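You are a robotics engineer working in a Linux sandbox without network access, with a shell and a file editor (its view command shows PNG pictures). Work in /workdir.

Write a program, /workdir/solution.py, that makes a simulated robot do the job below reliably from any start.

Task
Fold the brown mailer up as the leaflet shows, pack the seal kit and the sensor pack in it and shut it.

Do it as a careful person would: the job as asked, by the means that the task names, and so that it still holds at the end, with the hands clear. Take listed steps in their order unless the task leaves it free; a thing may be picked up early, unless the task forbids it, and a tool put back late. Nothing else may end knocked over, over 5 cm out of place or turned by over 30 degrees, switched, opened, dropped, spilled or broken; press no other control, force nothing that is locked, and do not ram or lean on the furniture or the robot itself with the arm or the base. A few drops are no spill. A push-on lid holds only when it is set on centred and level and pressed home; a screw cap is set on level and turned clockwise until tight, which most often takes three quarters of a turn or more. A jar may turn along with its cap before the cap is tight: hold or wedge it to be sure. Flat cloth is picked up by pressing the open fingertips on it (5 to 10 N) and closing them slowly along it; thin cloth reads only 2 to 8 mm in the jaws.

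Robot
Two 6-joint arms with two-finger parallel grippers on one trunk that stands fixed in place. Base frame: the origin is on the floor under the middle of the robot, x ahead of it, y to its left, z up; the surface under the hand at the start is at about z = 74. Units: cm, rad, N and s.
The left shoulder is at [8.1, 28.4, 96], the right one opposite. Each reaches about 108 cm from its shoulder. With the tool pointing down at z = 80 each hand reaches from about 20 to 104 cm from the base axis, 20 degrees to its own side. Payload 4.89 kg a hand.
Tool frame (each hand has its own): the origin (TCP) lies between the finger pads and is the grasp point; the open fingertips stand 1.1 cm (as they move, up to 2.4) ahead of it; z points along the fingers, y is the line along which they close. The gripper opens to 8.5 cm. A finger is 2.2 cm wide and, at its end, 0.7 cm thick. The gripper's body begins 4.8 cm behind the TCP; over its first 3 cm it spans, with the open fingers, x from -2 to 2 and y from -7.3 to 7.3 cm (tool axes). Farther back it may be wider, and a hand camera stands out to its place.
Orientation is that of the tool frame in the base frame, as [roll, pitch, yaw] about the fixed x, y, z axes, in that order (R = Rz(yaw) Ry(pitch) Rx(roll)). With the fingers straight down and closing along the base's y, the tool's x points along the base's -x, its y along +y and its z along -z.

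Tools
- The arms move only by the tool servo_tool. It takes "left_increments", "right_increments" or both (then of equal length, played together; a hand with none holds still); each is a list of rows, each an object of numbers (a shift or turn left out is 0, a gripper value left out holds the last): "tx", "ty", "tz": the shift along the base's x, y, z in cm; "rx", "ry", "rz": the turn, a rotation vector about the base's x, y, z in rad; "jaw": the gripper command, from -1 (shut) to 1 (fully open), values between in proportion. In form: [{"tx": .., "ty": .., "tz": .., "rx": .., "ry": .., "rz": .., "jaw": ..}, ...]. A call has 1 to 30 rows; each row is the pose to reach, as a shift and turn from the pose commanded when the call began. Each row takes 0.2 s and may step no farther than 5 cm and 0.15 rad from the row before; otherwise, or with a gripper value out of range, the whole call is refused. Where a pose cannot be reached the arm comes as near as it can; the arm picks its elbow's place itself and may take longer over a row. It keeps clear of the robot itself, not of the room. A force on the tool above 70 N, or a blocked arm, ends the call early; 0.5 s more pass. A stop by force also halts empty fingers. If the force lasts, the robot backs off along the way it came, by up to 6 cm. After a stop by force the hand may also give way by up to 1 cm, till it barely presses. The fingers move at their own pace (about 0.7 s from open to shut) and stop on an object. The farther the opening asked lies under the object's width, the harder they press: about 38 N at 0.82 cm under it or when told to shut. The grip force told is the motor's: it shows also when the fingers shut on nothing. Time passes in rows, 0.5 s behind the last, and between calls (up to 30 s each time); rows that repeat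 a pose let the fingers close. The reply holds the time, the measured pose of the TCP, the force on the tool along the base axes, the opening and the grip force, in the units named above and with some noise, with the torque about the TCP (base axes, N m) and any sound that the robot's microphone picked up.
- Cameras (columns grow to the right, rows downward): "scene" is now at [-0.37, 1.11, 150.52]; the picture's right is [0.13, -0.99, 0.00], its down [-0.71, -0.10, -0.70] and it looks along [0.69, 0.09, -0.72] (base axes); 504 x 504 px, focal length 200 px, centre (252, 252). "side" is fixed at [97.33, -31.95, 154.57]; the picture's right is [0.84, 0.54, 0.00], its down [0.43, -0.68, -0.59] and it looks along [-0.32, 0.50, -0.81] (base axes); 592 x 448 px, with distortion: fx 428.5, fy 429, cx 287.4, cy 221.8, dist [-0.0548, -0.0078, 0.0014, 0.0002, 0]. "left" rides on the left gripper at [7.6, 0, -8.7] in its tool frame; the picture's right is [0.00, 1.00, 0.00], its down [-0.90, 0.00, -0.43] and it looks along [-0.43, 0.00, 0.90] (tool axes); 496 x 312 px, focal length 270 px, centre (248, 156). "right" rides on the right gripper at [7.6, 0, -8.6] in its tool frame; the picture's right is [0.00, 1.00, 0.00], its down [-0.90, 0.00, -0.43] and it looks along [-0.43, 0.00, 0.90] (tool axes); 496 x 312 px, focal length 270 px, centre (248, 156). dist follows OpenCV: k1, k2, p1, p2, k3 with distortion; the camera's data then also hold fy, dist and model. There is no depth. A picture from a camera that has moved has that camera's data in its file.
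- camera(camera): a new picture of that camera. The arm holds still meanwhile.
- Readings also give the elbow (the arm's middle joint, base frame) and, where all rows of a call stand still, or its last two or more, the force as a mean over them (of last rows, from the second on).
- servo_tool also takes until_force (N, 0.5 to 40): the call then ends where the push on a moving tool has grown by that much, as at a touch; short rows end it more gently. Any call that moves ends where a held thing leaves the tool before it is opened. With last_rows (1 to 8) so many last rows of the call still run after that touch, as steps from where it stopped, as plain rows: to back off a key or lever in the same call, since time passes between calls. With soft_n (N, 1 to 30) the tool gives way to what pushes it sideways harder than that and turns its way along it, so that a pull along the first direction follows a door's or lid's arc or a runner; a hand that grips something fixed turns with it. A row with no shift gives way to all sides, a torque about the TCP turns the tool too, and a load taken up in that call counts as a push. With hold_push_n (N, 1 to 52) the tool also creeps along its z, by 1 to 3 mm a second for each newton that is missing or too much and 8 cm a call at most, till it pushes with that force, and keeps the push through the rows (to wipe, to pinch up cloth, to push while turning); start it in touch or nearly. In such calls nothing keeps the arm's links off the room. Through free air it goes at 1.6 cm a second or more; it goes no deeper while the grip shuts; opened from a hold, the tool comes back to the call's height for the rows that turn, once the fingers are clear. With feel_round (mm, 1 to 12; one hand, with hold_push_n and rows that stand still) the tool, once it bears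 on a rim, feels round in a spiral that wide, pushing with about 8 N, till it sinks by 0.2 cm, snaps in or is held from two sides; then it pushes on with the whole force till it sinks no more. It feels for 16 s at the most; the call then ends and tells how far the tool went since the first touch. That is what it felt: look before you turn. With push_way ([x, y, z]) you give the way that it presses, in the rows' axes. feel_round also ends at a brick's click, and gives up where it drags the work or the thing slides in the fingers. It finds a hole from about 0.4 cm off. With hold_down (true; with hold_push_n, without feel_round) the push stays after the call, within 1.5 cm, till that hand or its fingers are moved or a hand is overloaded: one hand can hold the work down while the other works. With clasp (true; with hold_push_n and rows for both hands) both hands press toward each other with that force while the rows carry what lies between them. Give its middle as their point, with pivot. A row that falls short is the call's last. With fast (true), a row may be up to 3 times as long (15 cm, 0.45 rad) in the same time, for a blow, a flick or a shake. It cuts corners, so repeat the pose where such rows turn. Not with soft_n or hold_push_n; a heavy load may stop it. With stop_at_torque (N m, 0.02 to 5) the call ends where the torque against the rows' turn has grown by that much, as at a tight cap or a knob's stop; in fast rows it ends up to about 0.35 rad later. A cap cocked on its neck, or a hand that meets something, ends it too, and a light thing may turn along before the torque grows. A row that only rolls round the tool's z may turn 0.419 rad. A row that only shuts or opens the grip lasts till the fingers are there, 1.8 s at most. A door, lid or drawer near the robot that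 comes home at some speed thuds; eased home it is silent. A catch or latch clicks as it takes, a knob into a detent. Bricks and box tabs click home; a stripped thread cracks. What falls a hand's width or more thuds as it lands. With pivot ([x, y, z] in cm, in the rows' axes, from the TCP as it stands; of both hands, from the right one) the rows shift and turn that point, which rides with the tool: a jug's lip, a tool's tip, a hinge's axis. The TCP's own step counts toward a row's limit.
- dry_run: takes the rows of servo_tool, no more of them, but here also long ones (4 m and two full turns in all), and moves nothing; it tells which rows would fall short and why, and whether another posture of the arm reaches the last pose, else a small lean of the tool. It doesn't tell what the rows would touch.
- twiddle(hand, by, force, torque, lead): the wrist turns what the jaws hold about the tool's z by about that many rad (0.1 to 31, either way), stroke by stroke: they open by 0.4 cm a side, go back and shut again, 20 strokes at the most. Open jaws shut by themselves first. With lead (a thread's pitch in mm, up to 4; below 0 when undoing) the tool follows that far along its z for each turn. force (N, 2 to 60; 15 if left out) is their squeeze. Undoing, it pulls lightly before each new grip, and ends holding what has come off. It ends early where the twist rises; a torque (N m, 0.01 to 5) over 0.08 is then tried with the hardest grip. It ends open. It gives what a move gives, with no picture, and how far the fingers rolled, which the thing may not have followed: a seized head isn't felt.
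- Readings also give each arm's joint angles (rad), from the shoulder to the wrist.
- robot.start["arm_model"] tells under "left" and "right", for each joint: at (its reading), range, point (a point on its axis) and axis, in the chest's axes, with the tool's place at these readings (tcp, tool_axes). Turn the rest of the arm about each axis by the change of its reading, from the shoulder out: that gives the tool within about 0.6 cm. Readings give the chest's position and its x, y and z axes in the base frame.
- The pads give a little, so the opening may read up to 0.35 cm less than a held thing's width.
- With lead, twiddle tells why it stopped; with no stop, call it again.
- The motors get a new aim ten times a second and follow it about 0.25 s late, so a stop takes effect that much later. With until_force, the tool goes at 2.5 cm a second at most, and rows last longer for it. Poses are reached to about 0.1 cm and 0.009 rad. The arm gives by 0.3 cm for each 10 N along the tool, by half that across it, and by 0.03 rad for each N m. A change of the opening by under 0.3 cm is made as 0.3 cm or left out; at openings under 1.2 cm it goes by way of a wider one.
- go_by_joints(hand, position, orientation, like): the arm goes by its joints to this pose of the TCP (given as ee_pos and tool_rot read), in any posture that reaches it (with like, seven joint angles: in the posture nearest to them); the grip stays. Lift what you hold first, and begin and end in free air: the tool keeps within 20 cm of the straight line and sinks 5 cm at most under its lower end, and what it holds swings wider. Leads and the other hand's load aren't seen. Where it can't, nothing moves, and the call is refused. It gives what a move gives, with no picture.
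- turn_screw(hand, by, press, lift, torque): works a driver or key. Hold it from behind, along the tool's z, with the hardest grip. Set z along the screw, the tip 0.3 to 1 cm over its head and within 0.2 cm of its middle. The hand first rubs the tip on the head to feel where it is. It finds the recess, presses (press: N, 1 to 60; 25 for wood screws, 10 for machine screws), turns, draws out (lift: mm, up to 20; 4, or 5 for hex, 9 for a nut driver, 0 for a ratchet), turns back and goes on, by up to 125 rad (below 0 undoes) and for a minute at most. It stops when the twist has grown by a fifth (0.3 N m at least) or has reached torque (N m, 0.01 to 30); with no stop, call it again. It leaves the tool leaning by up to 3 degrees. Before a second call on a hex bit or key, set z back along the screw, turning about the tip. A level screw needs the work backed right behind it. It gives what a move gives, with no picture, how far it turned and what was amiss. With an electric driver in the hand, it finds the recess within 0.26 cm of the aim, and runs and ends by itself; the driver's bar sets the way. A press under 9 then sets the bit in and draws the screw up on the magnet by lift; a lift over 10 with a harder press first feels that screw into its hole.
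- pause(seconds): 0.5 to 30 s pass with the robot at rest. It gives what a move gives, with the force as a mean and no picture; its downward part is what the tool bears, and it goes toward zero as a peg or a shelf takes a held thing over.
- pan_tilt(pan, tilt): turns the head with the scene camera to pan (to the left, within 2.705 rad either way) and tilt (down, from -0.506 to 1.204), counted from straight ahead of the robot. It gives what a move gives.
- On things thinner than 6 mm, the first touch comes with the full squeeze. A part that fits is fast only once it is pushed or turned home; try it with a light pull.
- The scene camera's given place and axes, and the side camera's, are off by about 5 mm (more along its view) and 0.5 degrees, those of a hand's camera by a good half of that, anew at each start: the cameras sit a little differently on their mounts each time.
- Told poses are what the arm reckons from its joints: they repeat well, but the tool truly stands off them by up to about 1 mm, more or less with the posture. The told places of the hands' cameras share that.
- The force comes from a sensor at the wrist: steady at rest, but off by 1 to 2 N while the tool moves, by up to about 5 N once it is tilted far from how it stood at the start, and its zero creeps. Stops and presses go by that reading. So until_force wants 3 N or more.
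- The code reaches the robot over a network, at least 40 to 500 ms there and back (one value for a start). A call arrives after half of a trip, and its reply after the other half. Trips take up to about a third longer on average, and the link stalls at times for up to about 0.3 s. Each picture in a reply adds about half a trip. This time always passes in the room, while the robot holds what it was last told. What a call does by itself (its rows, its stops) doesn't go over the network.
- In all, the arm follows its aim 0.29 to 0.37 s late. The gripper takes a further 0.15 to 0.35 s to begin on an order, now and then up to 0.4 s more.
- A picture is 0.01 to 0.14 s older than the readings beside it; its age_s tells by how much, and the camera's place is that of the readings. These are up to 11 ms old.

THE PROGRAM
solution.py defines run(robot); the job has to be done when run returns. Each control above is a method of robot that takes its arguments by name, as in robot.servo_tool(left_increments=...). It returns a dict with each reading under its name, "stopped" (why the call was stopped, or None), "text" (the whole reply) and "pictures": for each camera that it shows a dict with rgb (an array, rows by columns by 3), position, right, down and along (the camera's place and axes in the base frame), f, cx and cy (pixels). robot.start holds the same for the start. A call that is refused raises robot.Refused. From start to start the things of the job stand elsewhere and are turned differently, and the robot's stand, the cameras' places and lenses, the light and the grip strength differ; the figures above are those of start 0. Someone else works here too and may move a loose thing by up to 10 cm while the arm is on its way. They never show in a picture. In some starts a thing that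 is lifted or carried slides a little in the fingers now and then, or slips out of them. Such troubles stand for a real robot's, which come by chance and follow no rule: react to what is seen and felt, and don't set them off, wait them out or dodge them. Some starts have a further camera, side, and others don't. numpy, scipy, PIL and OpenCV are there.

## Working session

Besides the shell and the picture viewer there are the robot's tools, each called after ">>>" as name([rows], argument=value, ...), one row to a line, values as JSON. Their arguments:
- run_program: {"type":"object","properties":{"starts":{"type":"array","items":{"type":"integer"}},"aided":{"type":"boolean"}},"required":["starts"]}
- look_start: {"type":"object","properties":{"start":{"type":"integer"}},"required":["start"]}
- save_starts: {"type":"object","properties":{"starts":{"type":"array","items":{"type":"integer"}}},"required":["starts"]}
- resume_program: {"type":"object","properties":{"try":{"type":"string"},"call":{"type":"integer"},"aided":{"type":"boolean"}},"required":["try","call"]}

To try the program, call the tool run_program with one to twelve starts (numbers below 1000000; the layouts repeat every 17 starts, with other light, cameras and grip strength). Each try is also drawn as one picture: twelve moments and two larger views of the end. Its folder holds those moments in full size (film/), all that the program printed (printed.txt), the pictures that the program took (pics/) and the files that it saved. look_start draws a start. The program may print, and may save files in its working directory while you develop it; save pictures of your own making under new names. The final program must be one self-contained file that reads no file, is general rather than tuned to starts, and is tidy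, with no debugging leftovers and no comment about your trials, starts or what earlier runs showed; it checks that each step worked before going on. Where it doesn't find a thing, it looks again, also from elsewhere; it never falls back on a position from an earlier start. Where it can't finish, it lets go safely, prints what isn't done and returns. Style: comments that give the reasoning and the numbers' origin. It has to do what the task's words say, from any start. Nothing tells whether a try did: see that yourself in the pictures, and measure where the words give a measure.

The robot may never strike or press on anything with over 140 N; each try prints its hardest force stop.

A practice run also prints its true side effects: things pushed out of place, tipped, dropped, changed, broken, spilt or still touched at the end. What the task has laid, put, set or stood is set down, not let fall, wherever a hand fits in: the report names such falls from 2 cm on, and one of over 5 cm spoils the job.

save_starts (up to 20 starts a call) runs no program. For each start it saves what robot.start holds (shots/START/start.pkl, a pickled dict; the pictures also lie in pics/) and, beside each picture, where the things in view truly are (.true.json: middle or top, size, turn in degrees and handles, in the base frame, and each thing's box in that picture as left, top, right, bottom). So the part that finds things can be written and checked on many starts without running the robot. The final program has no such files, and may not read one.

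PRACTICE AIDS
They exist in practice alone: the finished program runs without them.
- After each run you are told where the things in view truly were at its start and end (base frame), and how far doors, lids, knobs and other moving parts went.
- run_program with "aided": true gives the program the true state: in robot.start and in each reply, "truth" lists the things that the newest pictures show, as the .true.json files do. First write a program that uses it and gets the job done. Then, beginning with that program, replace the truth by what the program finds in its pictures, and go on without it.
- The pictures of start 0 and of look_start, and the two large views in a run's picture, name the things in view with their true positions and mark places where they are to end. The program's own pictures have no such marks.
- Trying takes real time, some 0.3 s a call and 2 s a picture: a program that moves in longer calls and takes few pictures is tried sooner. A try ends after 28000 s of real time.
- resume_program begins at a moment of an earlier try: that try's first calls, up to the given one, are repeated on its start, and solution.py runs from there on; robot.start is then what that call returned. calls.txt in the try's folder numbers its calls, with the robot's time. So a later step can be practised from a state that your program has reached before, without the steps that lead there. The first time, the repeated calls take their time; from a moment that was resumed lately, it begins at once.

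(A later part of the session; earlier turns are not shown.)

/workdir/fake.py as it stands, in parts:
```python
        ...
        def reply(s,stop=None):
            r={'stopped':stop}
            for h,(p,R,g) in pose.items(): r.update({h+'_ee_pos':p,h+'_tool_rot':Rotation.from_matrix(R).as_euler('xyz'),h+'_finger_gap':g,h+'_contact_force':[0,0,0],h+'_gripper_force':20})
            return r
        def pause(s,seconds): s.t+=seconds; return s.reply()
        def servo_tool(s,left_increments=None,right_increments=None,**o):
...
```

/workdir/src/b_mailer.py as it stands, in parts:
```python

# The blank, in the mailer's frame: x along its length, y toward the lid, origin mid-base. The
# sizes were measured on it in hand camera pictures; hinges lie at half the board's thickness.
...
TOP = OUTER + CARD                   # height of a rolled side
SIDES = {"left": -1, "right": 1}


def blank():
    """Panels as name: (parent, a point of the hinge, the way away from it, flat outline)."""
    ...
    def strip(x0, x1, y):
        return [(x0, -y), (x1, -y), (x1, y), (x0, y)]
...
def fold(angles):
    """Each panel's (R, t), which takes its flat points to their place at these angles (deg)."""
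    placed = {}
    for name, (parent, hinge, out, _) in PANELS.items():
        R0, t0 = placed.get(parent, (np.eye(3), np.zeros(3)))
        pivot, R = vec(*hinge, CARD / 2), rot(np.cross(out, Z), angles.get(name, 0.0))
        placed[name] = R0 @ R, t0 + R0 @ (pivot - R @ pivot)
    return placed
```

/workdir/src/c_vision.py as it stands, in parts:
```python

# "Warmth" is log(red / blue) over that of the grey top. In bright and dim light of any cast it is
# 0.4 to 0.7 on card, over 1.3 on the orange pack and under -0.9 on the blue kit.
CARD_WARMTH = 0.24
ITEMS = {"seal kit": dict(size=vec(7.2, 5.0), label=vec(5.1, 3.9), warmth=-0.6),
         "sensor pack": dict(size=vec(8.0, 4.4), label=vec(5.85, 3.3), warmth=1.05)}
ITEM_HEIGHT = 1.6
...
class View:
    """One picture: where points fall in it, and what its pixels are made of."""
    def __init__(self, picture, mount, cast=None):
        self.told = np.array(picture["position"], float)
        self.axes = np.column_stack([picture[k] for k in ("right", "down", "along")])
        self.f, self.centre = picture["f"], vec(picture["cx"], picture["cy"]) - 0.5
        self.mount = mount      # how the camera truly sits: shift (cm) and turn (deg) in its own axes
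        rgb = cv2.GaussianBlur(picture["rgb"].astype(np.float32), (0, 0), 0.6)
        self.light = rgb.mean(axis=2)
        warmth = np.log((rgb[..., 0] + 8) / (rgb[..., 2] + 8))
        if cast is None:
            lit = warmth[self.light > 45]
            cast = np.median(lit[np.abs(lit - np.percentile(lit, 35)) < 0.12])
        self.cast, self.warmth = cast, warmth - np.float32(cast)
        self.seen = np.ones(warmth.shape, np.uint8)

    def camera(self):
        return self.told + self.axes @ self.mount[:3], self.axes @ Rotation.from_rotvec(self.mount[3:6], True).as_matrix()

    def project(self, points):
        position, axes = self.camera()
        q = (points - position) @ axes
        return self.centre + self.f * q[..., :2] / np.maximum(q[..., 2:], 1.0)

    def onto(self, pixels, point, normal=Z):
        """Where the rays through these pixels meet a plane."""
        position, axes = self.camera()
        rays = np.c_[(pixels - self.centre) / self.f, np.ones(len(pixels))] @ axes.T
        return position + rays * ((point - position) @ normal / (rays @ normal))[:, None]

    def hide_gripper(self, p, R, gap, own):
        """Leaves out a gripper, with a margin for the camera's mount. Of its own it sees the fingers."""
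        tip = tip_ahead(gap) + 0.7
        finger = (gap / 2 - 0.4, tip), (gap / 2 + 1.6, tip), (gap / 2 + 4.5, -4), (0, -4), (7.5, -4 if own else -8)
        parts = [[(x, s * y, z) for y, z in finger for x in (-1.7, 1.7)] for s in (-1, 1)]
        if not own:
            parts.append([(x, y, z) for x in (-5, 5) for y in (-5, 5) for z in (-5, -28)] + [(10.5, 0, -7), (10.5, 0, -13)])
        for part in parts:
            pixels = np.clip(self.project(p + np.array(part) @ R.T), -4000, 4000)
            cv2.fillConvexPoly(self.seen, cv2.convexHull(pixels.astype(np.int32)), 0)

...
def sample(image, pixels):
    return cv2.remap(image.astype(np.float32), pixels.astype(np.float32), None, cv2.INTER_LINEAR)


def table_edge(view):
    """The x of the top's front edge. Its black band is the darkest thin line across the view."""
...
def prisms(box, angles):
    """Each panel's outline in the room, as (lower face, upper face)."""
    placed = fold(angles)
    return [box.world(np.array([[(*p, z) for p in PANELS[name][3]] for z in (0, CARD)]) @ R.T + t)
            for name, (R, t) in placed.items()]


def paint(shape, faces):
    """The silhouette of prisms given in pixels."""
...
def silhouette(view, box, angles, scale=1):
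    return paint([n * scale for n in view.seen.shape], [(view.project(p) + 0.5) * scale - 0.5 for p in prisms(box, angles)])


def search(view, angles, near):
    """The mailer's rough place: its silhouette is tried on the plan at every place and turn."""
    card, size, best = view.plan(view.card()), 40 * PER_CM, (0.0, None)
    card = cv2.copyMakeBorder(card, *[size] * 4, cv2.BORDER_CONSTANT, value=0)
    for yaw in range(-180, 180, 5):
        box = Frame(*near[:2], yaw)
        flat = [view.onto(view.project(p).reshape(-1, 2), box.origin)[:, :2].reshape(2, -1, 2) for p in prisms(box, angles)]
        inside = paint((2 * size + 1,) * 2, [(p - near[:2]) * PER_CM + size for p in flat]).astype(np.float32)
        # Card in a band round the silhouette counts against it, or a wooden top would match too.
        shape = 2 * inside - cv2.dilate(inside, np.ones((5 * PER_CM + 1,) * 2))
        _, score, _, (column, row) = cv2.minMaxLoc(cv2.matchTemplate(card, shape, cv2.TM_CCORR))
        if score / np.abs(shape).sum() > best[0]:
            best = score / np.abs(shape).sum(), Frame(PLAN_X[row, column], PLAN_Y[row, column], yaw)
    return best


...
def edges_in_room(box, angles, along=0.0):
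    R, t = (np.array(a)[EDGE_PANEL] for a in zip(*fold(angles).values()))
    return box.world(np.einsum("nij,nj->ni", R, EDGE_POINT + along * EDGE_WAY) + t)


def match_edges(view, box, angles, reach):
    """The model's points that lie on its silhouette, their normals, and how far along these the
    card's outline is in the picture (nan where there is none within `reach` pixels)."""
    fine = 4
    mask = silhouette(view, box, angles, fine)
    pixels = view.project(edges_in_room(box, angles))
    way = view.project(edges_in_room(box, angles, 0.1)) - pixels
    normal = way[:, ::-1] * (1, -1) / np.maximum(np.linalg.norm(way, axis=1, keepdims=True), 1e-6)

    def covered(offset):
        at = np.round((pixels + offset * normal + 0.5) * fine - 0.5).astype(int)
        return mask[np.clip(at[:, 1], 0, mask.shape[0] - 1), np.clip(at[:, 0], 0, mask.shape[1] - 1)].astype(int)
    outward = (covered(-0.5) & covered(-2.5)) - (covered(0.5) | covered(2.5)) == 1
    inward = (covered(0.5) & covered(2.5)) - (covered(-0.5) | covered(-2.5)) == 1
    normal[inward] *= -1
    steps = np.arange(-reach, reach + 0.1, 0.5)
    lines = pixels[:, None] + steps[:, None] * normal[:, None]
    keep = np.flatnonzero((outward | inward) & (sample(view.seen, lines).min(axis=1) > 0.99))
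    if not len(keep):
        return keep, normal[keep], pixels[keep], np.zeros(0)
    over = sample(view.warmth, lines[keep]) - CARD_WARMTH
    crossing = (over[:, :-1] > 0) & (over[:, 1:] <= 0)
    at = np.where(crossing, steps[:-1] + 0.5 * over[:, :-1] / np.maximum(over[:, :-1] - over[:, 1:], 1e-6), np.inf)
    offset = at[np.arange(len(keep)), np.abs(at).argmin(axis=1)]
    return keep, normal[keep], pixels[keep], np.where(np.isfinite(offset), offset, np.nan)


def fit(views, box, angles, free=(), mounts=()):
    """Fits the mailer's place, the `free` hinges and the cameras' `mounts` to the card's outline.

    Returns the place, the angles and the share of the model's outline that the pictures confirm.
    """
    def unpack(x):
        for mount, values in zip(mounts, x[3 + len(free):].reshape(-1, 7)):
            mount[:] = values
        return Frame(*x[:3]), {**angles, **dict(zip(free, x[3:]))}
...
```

View /tmp/ih.png

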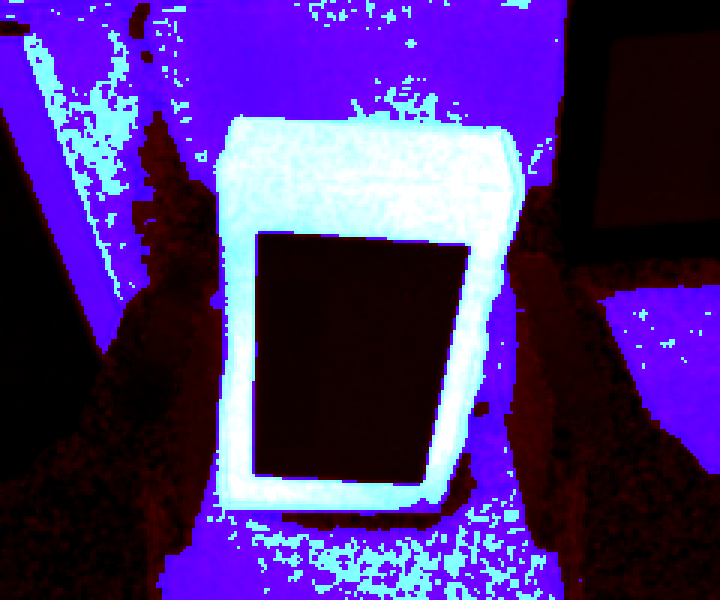

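```bash
cd /workdir && cat > src/a_motion.py <<'E'
"""Folds the brown mailer, packs the seal kit and the sensor pack in it and shuts it.

The order is the leaflet's: front and back up, ears in, sides up and rolled in, (items in,) wings
and flap, lid. For each fold one hand pins the card to the top and the other bends the panel well
past its final angle, because a crease springs back. After each step both hand cameras fit a model
of the mailer to what they see, and a step that has not worked is done again from there.

Lengths are in cm, angles in degrees, forces in N.
"""
from collections import namedtuple
from functools import partial

import cv2
import numpy as np
from scipy.spatial.transform import Rotation

HANDS = ("left", "right")
OTHER = {"left": "right", "right": "left"}
X, Y, Z = np.eye(3)
TABLE = 74.0        # the top's height, as given
HIGH = TABLE + 24   # a TCP at this height clears the upright lid and flap (20.7 cm)
CARD = 0.28         # the board's thickness, as the jaws read it
PAD_HALF = 1.1      # half a finger's width, as given
PAD_THICK = 0.7     # a finger's thickness at its end, as given


class Trouble(Exception):
    """The job cannot go on."""


class Failed(Trouble):
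    """This attempt at a step went wrong; another may work."""


# ---------------------------------------------------------------- geometry and motion

def vec(*v):
    return np.array(v, float)


def unit(v):
    v = np.asarray(v, float)
    return v / np.linalg.norm(v)


def rot(axis, deg):
    return Rotation.from_rotvec(unit(axis) * np.radians(deg)).as_matrix()


def rotvec(R):
    return Rotation.from_matrix(R).as_rotvec()


def wrap(deg):
    return (deg + 180.0) % 360.0 - 180.0


def heading(deg):
    return vec(np.cos(np.radians(deg)), np.sin(np.radians(deg)), 0)


def tool(camera, lean=X, deg=0.0):
    """Fingers down with the hand camera toward `camera`, then the wrist leant toward `lean`."""
    x = unit(camera)
    return rot(np.cross(Z, lean), deg) @ np.column_stack([x, np.cross(-Z, x), -Z])


def tip_ahead(gap):
    """How far the fingertips stand ahead of the TCP: they swing on links, between the given 1.1 and 2.4."""
    return float(np.interp(gap, [0, 2.1, 4.3, 6.4, 8.5], [2.4, 2.37, 2.15, 1.75, 1.1]))


def bulk(R, way, depth):
    """How far the last `depth` cm of the shut fingers stand out along `way` from their tip's middle.
    The sections (half width, thickness, distance from the tip) follow a finger's outline."""
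    x, y, z = np.asarray(way, float) @ R
    sections = (PAD_HALF, PAD_THICK, 0.0), (1.3, 1.25, 0.6), (1.3, 1.25 + 0.43 * (depth - 0.6), depth)
    return max(abs(x) * a + abs(y) * b - z * c for a, b, c in sections)


def split_turn(R):
    """An orientation as a lean (rotation vector) after a spin from 'camera toward the robot'."""
    axis = np.cross(-Z, R[:, 2])
    lean = axis / max(np.linalg.norm(axis), 1e-9) * np.arccos(np.clip(-R[2, 2], -1, 1))
    x = Rotation.from_rotvec(-lean).apply(R[:, 0])
    return lean, np.degrees(np.arctan2(-x[1], -x[0]))


def join_turn(lean, spin):
    return Rotation.from_rotvec(lean).as_matrix() @ tool(-heading(spin))


class Frame:
    """A frame lying on the top. It turns fingertip poses into poses: (TCP, tool axes, opening)."""

    def __init__(self, x=0.0, y=0.0, yaw=0.0):
        self.origin, self.yaw, self.R = vec(x, y, TABLE), yaw, rot(Z, yaw)

    def world(self, p):
        return self.origin + np.asarray(p, float) @ self.R.T

    def local(self, p):
        return (np.asarray(p, float) - self.origin) @ self.R

    def near(self, other, distance, deg):
        return np.linalg.norm(self.origin - other.origin) < distance and abs(wrap(self.yaw - other.yaw)) < deg

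    def pose(self, p, R, gap=0.0, at=(0.0, 0.0)):
        """The pose that puts the point `at` (tool x, y) of the fingertips' end plane on p."""
        return self.world(p - R @ vec(*at, tip_ahead(gap))), self.R @ R, gap


def drawn_back(pose, distance):
    p, R, gap = pose
    return p - distance * R[:, 2], R, gap


class Arms:
    """Both arms, commanded by absolute poses."""

    def __init__(self, robot):
        self.robot = robot
        self.reply = robot.start
        self.aim = {h: (*self.measured(h), self.gap(h)) for h in HANDS}
        self.clicks = 0

    def measured(self, hand):
        return (np.array(self.reply[hand + "_ee_pos"], float),
                Rotation.from_euler("xyz", self.reply[hand + "_tool_rot"]).as_matrix())

    def gap(self, hand):
        return float(np.clip(self.reply[hand + "_finger_gap"], 0, 8.5))

    def squeezes(self, hand):
        """Whether the jaws press on something at least as thick as half the card."""
        return self.reply[hand + "_gripper_force"] > 4 and self.gap(hand) > CARD / 2

    def force(self, hand):
        return np.array(self.reply.get(hand + "_mean force", self.reply[hand + "_contact_force"]), float)

    def tip(self, hand, at=(0.0, 0.0)):
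        p, R = self.measured(hand)
        return p + R @ vec(*at, tip_ahead(self.gap(hand)))

    def rows(self, hand, poses, step, turn):
        """Poses joined by straight lines, in rows of at most `step` cm and `turn` rad."""
        p0, R0, _ = self.aim[hand]
        rows = []
        for p, R, gap in poses:
            w = rotvec(R @ R0.T)
            n = int(max(1, np.ceil(np.linalg.norm(p - p0) / step), np.ceil(np.linalg.norm(w) / turn)))
            rows += [(p0 + f * (p - p0), Rotation.from_rotvec(f * w).as_matrix() @ R0, gap)
                     for f in np.arange(1, n + 1) / n]
            p0, R0 = p, R
        return rows

    def increments(self, hand, rows):
        p0, R0, _ = self.aim[hand]
        keys = ("tx", "ty", "tz", "rx", "ry", "rz", "jaw")
        return [dict(zip(keys, map(float, [*(p - p0), *rotvec(R @ R0.T), np.clip(gap / 4.25 - 1, -1, 1)])))
                for p, R, gap in rows]

    def move(self, hand, *poses, step=4.0, turn=0.12, **options):
        return self.move_both({hand: poses}, step, turn, **options)

    def move_both(self, paths, step=4.0, turn=0.12, **options):
        """Runs the paths as far as they are in reach. Tells whether until_force ended them."""
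        todo = {h: self.rows(h, poses, step, turn) for h, poses in paths.items()}
        for _ in range(60):
            n = min(30, max(len(rows) for rows in todo.values()))
            now = {h: (rows + rows[-1:] * n)[:n] for h, rows in todo.items()}
            self.reply = self.robot.servo_tool(
                **{h + "_increments": self.increments(h, rows) for h, rows in now.items()}, **options)
            self.clicks += str(self.reply.get("heard", "")).count("click")
            why = self.reply["stopped"] or ""
            short = any("out of reach" in key for key in self.reply)
            exact = not (why or short or "hold_push_n" in options)
            for h, rows in now.items():
                self.aim[h] = rows[-1] if exact else (*self.measured(h), rows[-1][2])
            if "held thing" in why:
                # Card that lay against both fingers counts as held, so its leaving ends a call.
                n = int(why.split("row ")[1].split()[0].strip(":,")) - 1
                todo = {h: self.rows(h, rows[n:] or rows[-1:], step, turn) for h, rows in todo.items()}
            elif "as much as was asked" in why:
                return True
            elif why:
                raise Failed(why.split(";")[0])
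            elif short or all(len(rows) <= n for rows in todo.values()):
                return False
            else:
                todo = {h: rows[n:] or rows[-1:] for h, rows in todo.items()}
        raise Failed("a move did not come to its end")

    def shifted(self, hand, by, gap=None):
        p, R, now = self.aim[hand]
        return p + by, R, now if gap is None else gap

    def stay(self, hand, rows, gap=None, **options):
        self.move(hand, *[self.shifted(hand, 0, gap)] * rows, **options)

    def wait(self, seconds):
        self.reply = self.robot.pause(seconds=seconds)

    def settle(self, hand):
        """In free air, takes the measured pose as the commanded one: a press leaves them apart."""
        self.stay(hand, 2)
        self.aim[hand] = *self.measured(hand), self.aim[hand][2]

    def route(self, hand, goal, height):
        """Up to `height`, across, and down. The spin never passes the last joint's end stop."""
        (p0, R0, gap0), (p1, R1, gap1) = self.aim[hand], goal
        a, b = vec(*p0[:2], max(p0[2], height)), vec(*p1[:2], max(p1[2], height))
        (lean0, spin0), (lean1, spin1) = split_turn(R0), split_turn(R1)
        n = int(1 + (abs(spin1 - spin0) + np.degrees(np.linalg.norm(lean1 - lean0))) // 20)
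        across = [(a + f * (b - a), join_turn(lean0 + f * (lean1 - lean0), spin0 + f * (spin1 - spin0)), gap1)
                  for f in np.arange(1, n + 1) / n]
        return [(a, R0, gap0)] + across + [goal]

    def travel_both(self, goals, height=HIGH):
        self.move_both({h: self.route(h, goal, height) + [goal] * 2 for h, goal in goals.items()})

    def travel(self, hand, goal, height=HIGH):
        """Goes to a pose in free air, and makes sure of having reached it."""
        self.travel_both({hand: goal}, height)
        if np.linalg.norm(self.measured(hand)[0] - goal[0]) > 0.2:
            self.settle(hand)
            self.move(hand, goal, goal)
        if np.linalg.norm(self.measured(hand)[0] - goal[0]) > 1.0:
            raise Failed(f"the {hand} hand could not get to its place")

    def approach(self, hand, goal, run_up):
        """Goes to a pose near the mailer, the last `run_up` cm gently and the way the fingers point."""
        self.travel(hand, drawn_back(goal, run_up))
        if self.move(hand, goal, step=0.5, until_force=8):
            raise Failed(f"something is in the {hand} hand's way")

    def land(self, hand, depth, force, step):
        """Creeps down till it touches; until_force wants 3 N or more."""
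        if not self.move(hand, self.shifted(hand, -depth * Z), step=step, until_force=force):
            raise Failed(f"the {hand} hand found nothing under it")

    def press(self, hand, force, keep=False):
        self.stay(hand, 5, hold_push_n=force, push_way=[0, 0, -1], hold_down=keep)

    def release(self, hand, drift=0.0):
        """Ends a press. The aim lies up to 1.5 cm deeper than the hand, so it rises by more."""
        self.move(hand, self.shifted(hand, 3.0 * Z + drift), step=0.6)
        self.settle(hand)

    def back_off(self, hand):
        """Lets go of any card and draws the fingers out the way they point."""
        if self.squeezes(hand):
            self.stay(hand, 5, gap=self.gap(hand) + 2)
        if self.aim[hand][0][2] < HIGH:
            self.move(hand, drawn_back(self.aim[hand], 8), step=1.0)
        self.settle(hand)
E
python3 - <<'E'
import re
p='/workdir/src/b_mailer.py'; s=open(p).read()
s=s.replace('''# The blank, in the mailer's frame:''','''# ---------------------------------------------------------------- the mailer

# The blank, in the mailer's frame:''')
s=s.replace('''SIDES = {"left": -1, "right": 1}
''','''SIDES = {"left": -1, "right": 1}     # once the box is turned, each side faces the hand of its name
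''')
s=s.replace('''"""Each panel's (R, t), which takes its flat points to their place at these angles (deg)."""''','''"""Each panel's (R, t), which takes its flat points to their place at these hinge angles."""''')
open(p,'w').write(s)

p='/workdir/src/c_vision.py'; s=open(p).read()
s=s.replace('''# "Warmth" is log''','''# ---------------------------------------------------------------- pictures

# "Warmth" is log''')
s=s.replace('''ITEMS = {"seal kit"''','''# The items' sizes are those that the jaws and the hand cameras measure.
ITEMS = {"seal kit"''')
s=s.replace('''        self.mount = mount      # how the camera truly sits: shift (cm) and turn (deg) in its own axes
''','''        self.mount = mount      # the camera's true shift and turn in its own axes, and its blur (pixels)
''')
s=s.replace('''        if cast is None:
            lit''','''        if cast is None:
            # The commonest warmth on the cool side of the picture is that of the top.
            lit''')
s=s.replace('''        return self.told + self.axes @ self.mount[:3], self.axes @ Rotation.from_rotvec(self.mount[3:6], True).as_matrix()
''','''        turn = Rotation.from_rotvec(self.mount[3:6], degrees=True).as_matrix()
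        return self.told + self.axes @ self.mount[:3], self.axes @ turn
''')
s=s.replace('''    def onto(self, pixels, point, normal=Z):
        """Where the rays through these pixels meet a plane."""
        position, axes = self.camera()
        rays = np.c_[(pixels - self.centre) / self.f, np.ones(len(pixels))] @ axes.T
        return position + rays * ((point - position) @ normal / (rays @ normal))[:, None]
''','''    def onto(self, pixels, height):
        """The x and y at which the rays through these pixels pass a height."""
        position, axes = self.camera()
        rays = np.c_[(pixels - self.centre) / self.f, np.ones(len(pixels))] @ axes.T
        return position[:2] + rays[:, :2] * (height - position[2]) / rays[:, 2:]
''')
s=s.replace('''            parts.append([(x, y, z) for x in (-5, 5) for y in (-5, 5) for z in (-5, -28)] + [(10.5, 0, -7), (10.5, 0, -13)])
''','''            wrist = [(x, y, z) for x in (-5, 5) for y in (-5, 5) for z in (-5, -28)]
            parts.append(wrist + [(10.5, 0, -7), (10.5, 0, -13)])
''')
s=s.replace('''    return paint([n * scale for n in view.seen.shape], [(view.project(p) + 0.5) * scale - 0.5 for p in prisms(box, angles)])
''','''    faces = [(view.project(p) + 0.5) * scale - 0.5 for p in prisms(box, angles)]
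    return paint([n * scale for n in view.seen.shape], faces)
''')
s=s.replace('''    """The mailer's rough place: its silhouette is tried on the plan at every place and turn."""''','''    """The mailer's rough place, with a score of up to 1: its silhouette, as it would look at `near`,
    is tried on the plan at every place and turn."""''')
s=s.replace('''view.onto(view.project(p).reshape(-1, 2), box.origin)[:, :2].reshape(2, -1, 2)''','''view.onto(view.project(p).reshape(-1, 2), TABLE).reshape(2, -1, 2)''')
s=s.replace('''def match_edges(view, box, angles, reach):''','''def edges_in_view(view, box, angles):
    """The edge points' pixels, and the edges' normals there."""
    pixels = view.project(edges_in_room(box, angles))
    way = view.project(edges_in_room(box, angles, 0.1)) - pixels
    return pixels, way[:, ::-1] * (1, -1) / np.maximum(np.linalg.norm(way, axis=1, keepdims=True), 1e-6)


def match_edges(view, box, angles, reach):''')
s=s.replace('''    pixels = view.project(edges_in_room(box, angles))
    way = view.project(edges_in_room(box, angles, 0.1)) - pixels
    normal = way[:, ::-1] * (1, -1) / np.maximum(np.linalg.norm(way, axis=1, keepdims=True), 1e-6)

    def covered''','''    pixels, normal = edges_in_view(view, box, angles)

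    def covered''')
a=s.index('def fit(views'); s=s[:a]+'''def fit(views, box, angles, mounts=()):
    """Fits the mailer's place, and these cameras' mounts, to the card's outline. Folded hinges may
    give a little. Returns the place and the share of the model's outline that the pictures confirm."""
    free = [hinge for hinge in angles if angles[hinge]]

    def unpack(x):
        for mount, values in zip(mounts, x[3 + len(free):].reshape(-1, 7)):
            mount[:] = values
        return Frame(*x[:3]), {**angles, **dict(zip(free, x[3:]))}

    x = np.concatenate([[*box.origin[:2], box.yaw], [angles[hinge] for hinge in free], *mounts])
    prior = np.concatenate([x[:3 + len(free)], np.zeros(7 * len(mounts))])
    # The mounts are told to be off by about 3 mm and 0.3 degrees; blur moves an outline by 0.5 pixel.
    spread = np.concatenate([[50, 50, 90], np.full(len(free), 4.0), *[[0.3] * 6 + [0.5]] * len(mounts)])
    for reach in (16, 10, 6, 4, 3, 3):
        matches = [match_edges(view, *unpack(x), reach) for view in views]

        def residuals(x):
            points = edges_in_room(*unpack(x))
            r = np.concatenate([((view.project(points[keep]) - pixels) * normal).sum(axis=1) + view.mount[6] - offset
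                                for view, (keep, normal, pixels, offset) in zip(views, matches)])
            return r[~np.isnan(r)]
        r = residuals(x)
        J = np.column_stack([(residuals(x + 1e-3 * d) - r) / 1e-3 for d in np.eye(len(x))])
        step = np.zeros(len(x))
        for _ in range(4):
            weighted = J.T / (1 + ((r + J @ step) / (reach / 4)) ** 2)      # far-off matches count little
            step = -np.linalg.solve(weighted @ J + np.diag(spread ** -2.0), weighted @ r + (x - prior) / spread ** 2)
        x = x + step
    total = sum(len(keep) for keep, *_ in matches)
    return unpack(x)[0], float(np.sum(np.abs(residuals(x)) < 2.0) / max(total, 60))


def gauge(views, box, angles, hinge, expected):
    """Measures a hinge by trying all its angles. Card is often seen against card, so beside the
    silhouette, any step in light or warmth across the edges that the hinge moves counts."""
    shifts = edges_in_room(box, {**angles, hinge: 60}) - edges_in_room(box, {**angles, hinge: 0})
    moving = np.abs(shifts).max(axis=1) > 0.8
    degs = np.arange(-10.0, 111.0, 2.0)
    # Shadows make steps as well, so the expected angle has the benefit of the doubt.
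    scores = 0.22 * moving.sum() * (np.abs(degs - expected) < 15)
    for view in views:
        card, images = view.card(), (np.log(view.light + 10), view.warmth)
        for i, deg in enumerate(degs):
            state = {**angles, hinge: deg}
            pixels, normal = (a[moving] for a in edges_in_view(view, box, state))
            across = pixels[:, None] + vec(-1.2, 1.2)[:, None] * normal[:, None]
            step = sum(np.abs(np.diff(sample(image, across))[:, 0]) for image in images)
            scores[i] += sample(view.seen, across).min(axis=1) @ (np.tanh(step / 0.25) - 0.3)
            scores[i] += 0.1 * np.sum(card * silhouette(view, box, state))
    return float(degs[scores.argmax()])


def measure(views, box, angles, hinges, mounts=()):
    """The mailer's place and angles, with `hinges` gauged (parents first), and the share confirmed."""
    expected, angles = angles, dict(angles)
    box, share = fit(views, box, angles, mounts)
    for _ in range(2 if hinges else 0):
        for hinge in (name for name in PANELS if name in hinges):
            angles[hinge] = gauge(views, box, angles, hinge, expected.get(hinge, 0))
        box, share = fit(views, box, angles, mounts)
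    return box, angles, share


# The middle of an item's upper face, the yaw of its length, whether all of it was seen, and how
# many times farther off than assumed its label's width shows it to be (None without a label).
Sight = namedtuple("Sight", "middle yaw whole scale")


def find_item(view, name, height):
    """The sight of an item whose upper face is at about this height, or None."""
    item, found = ITEMS[name], []
    colour = view.warmth / item["warmth"]

    def shapes(level, holes):
        mask = cv2.morphologyEx((colour > level).astype(np.uint8), cv2.MORPH_CLOSE, np.ones((3, 3)))
        contours, links = cv2.findContours(mask, cv2.RETR_CCOMP, cv2.CHAIN_APPROX_SIMPLE)
        for contour, link in zip(contours, links[0] if contours else ()):
            hull = cv2.convexHull(contour)
            if (link[3] >= 0) == holes and cv2.contourArea(hull) > 60:
                flat = view.onto(hull[:, 0].astype(float), height).astype(np.float32)
                middle, sides, deg = cv2.minAreaRect(flat)
                if 35 < middle[0] < 110 and abs(middle[1]) < 62:      # on the top, not in the room behind
                    filled = cv2.contourArea(flat) > 0.85 * sides[0] * sides[1]
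                    yield vec(*middle, height), deg + 90 * (sides[1] > sides[0]), np.sort(sides)[::-1], filled

    def colour_past_ends(middle, yaw, length):
        points = [[middle + s * (length / 2 + 0.45) * heading(yaw) + v * heading(yaw + 90) for v in (-1, 0, 1)]
                  for s in (-1, 1)]
        return np.median(sample(colour, view.project(np.array(points))), axis=1).min()

    # The white label is a hole in the item's colour on the middle of its upper face.
    for middle, yaw, size, filled in shapes(0.6, holes=True):
        misfit = np.abs(size / item["label"] - 1).max()
        if filled and misfit < 0.2 and colour_past_ends(middle, yaw, size[0]) > 1:
            found.append((misfit, Sight(middle, yaw, True, item["label"][1] / size[1])))
    # Half hidden or upside down, it is still a patch of colour, which its sides make a little larger.
    for middle, yaw, size, filled in shapes(1.1, holes=False):
        misfit = np.abs(size - item["size"] - 0.4).max()
        if misfit < 2.0:
            found.append((1 + misfit, Sight(middle, yaw, filled and misfit < 0.7, None)))
    return min(found, key=lambda f: f[0])[1] if found else None
'''
open(p,'w').write(s)
E
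cat > src/d_eyes.py <<'E'


class Eyes:
    """Keeps track of the mailer's place and folds, and finds the items."""

    CAMERA = vec(7.6, 0, -8.7)      # a hand camera's place in its tool's frame, as given
    SIGHT = vec(-0.326, 0, 0.945)   # a line of sight of it that passes well above the fingers
    MATCH = 0.65                    # a true fit confirms over three quarters of the outline

    def __init__(self, arms):
        self.arms = arms
        self.mounts = {camera: np.zeros(7) for camera in ("scene", *HANDS)}
        self.casts = {}
        self.calibrated = False
        self.edge = None        # x of the top's front edge
        self.box = None         # the mailer's frame
        self.folds = {}         # the angles of its hinges

    def picture(self, camera):
        arms = self.arms
        picture = arms.robot.camera(camera=camera)["pictures"][camera]
        # A camera's first picture is a wide one, in which the grey top prevails and gives the cast.
        view = View(picture, self.mounts[camera], self.casts.get(camera))
        self.casts[camera] = view.cast
        for hand in HANDS:
            view.hide_gripper(*arms.measured(hand), arms.gap(hand), hand == camera)
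        return view

    def withdraw(self, *hands):
        """Takes hands out to their sides, from where they overlook their halves of the top."""
        x = self.edge + 5 if self.edge else 55
        self.arms.travel_both({h: (vec(x, -SIDES[h] * 36, TABLE + 32), tool(-X), 8.5) for h in hands})

    def outlook(self, hand, azimuth=118, lean=22, distance=46):
        """The pose from which a hand's camera sees all of the mailer, obliquely from its own side."""
        middle = np.vstack([faces[0] for faces in prisms(self.box, self.folds)]).mean(axis=0)
        out = heading(-SIDES[hand] * azimuth)
        R = tool(out, out, lean)
        return middle - R @ (distance * self.SIGHT + self.CAMERA), R, 8.5

    def find_mailer(self):
        """Searches the whole top with the head's camera."""
        self.withdraw(*HANDS)
        for pan, tilt in ((0.0, 0.85), (0.3, 0.7), (-0.3, 1.0)):
            self.arms.reply = self.arms.robot.pan_tilt(pan=pan, tilt=tilt)
            view = self.picture("scene")
            self.edge = self.edge or table_edge(view)
            score, box = search(view, self.folds, (self.box or Frame(self.edge + 18)).origin)
            if score > 0.55:
                self.box = fit([view], box, self.folds)[0]
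                return
        raise Trouble("the mailer is not to be seen")

    def look(self, *hinges):
        """Measures the mailer's place, and these hinges, with both hands' cameras."""
        mounts = () if self.calibrated else [self.mounts[h] for h in HANDS]
        if self.folds.get("back"):
            hinges += ("back",)     # it carries the tall lid, so a slight sag changes the outline much
        for azimuth in (118, 118, 145, 100):
            self.arms.travel_both({h: self.outlook(h, azimuth) for h in HANDS})
            box, folds, share = measure([self.picture(h) for h in HANDS], self.box, self.folds, hinges, mounts)
            if share > self.MATCH:
                self.box, self.folds = box, folds
                return
            for mount in mounts:
                mount[:] = 0
            self.find_mailer()
        raise Trouble("the mailer does not look as it should")

    def confirm(self, hand):
        """Makes sure with one hand's camera that nobody has moved the mailer since the last look."""
        self.arms.travel_both({hand: self.outlook(hand)})
        box, share = fit([self.picture(hand)], self.box, self.folds)
        if share < self.MATCH or not box.near(self.box, 0.8, 3):    # twice one camera's error
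            raise Failed("the mailer has moved")

    def calibrate(self):
        """Finds how the hand cameras sit on their mounts, from views of the flat blank. An error
        of a mount turns with the hand while the blank stays, so the views differ in spin."""
        views = []
        for hand in HANDS:
            s = -SIDES[hand]
            for azimuth, aside, height in ((80, 8, 17), (255, 13, 19)):
                place = self.box.origin + vec(-5, 3 + s * aside, height)
                self.arms.travel_both({hand: (place, tool(heading(s * azimuth)), 8.5)}, TABLE + 15)
                views.append(self.picture(hand))
            self.arms.travel_both({hand: self.outlook(hand)}, TABLE + 15)
            views.append(self.picture(hand))
        box, share = fit(views, self.box, {}, [self.mounts[h] for h in HANDS])
        if share < 0.85:
            raise Failed("the views of the blank disagree")
        self.box, self.calibrated = box, True

    def survey(self, *names):
        """Sights of items that lie on the top. It looks from more places till it has seen them whole."""
        found = {}
        for ahead, aside in ((5, 36), (14, 22), (2, 46), (22, 38), (2, 16)):
            x = min(self.edge + ahead, 78)
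            self.arms.travel_both({h: (vec(x, -SIDES[h] * aside, TABLE + 32), tool(-X), 8.5) for h in HANDS})
            for view in map(self.picture, HANDS):
                for name in names:
                    sight = find_item(view, name, TABLE + ITEM_HEIGHT)
                    if sight and not (name in found and found[name].whole):
                        found[name] = sight
            if all(name in found and found[name].whole for name in names):
                break
        self.withdraw(*HANDS)
        for name in names:
            if name not in found:
                raise Trouble(f"the {name} is not to be seen")
        return found
E
```

```text
(no output)
```

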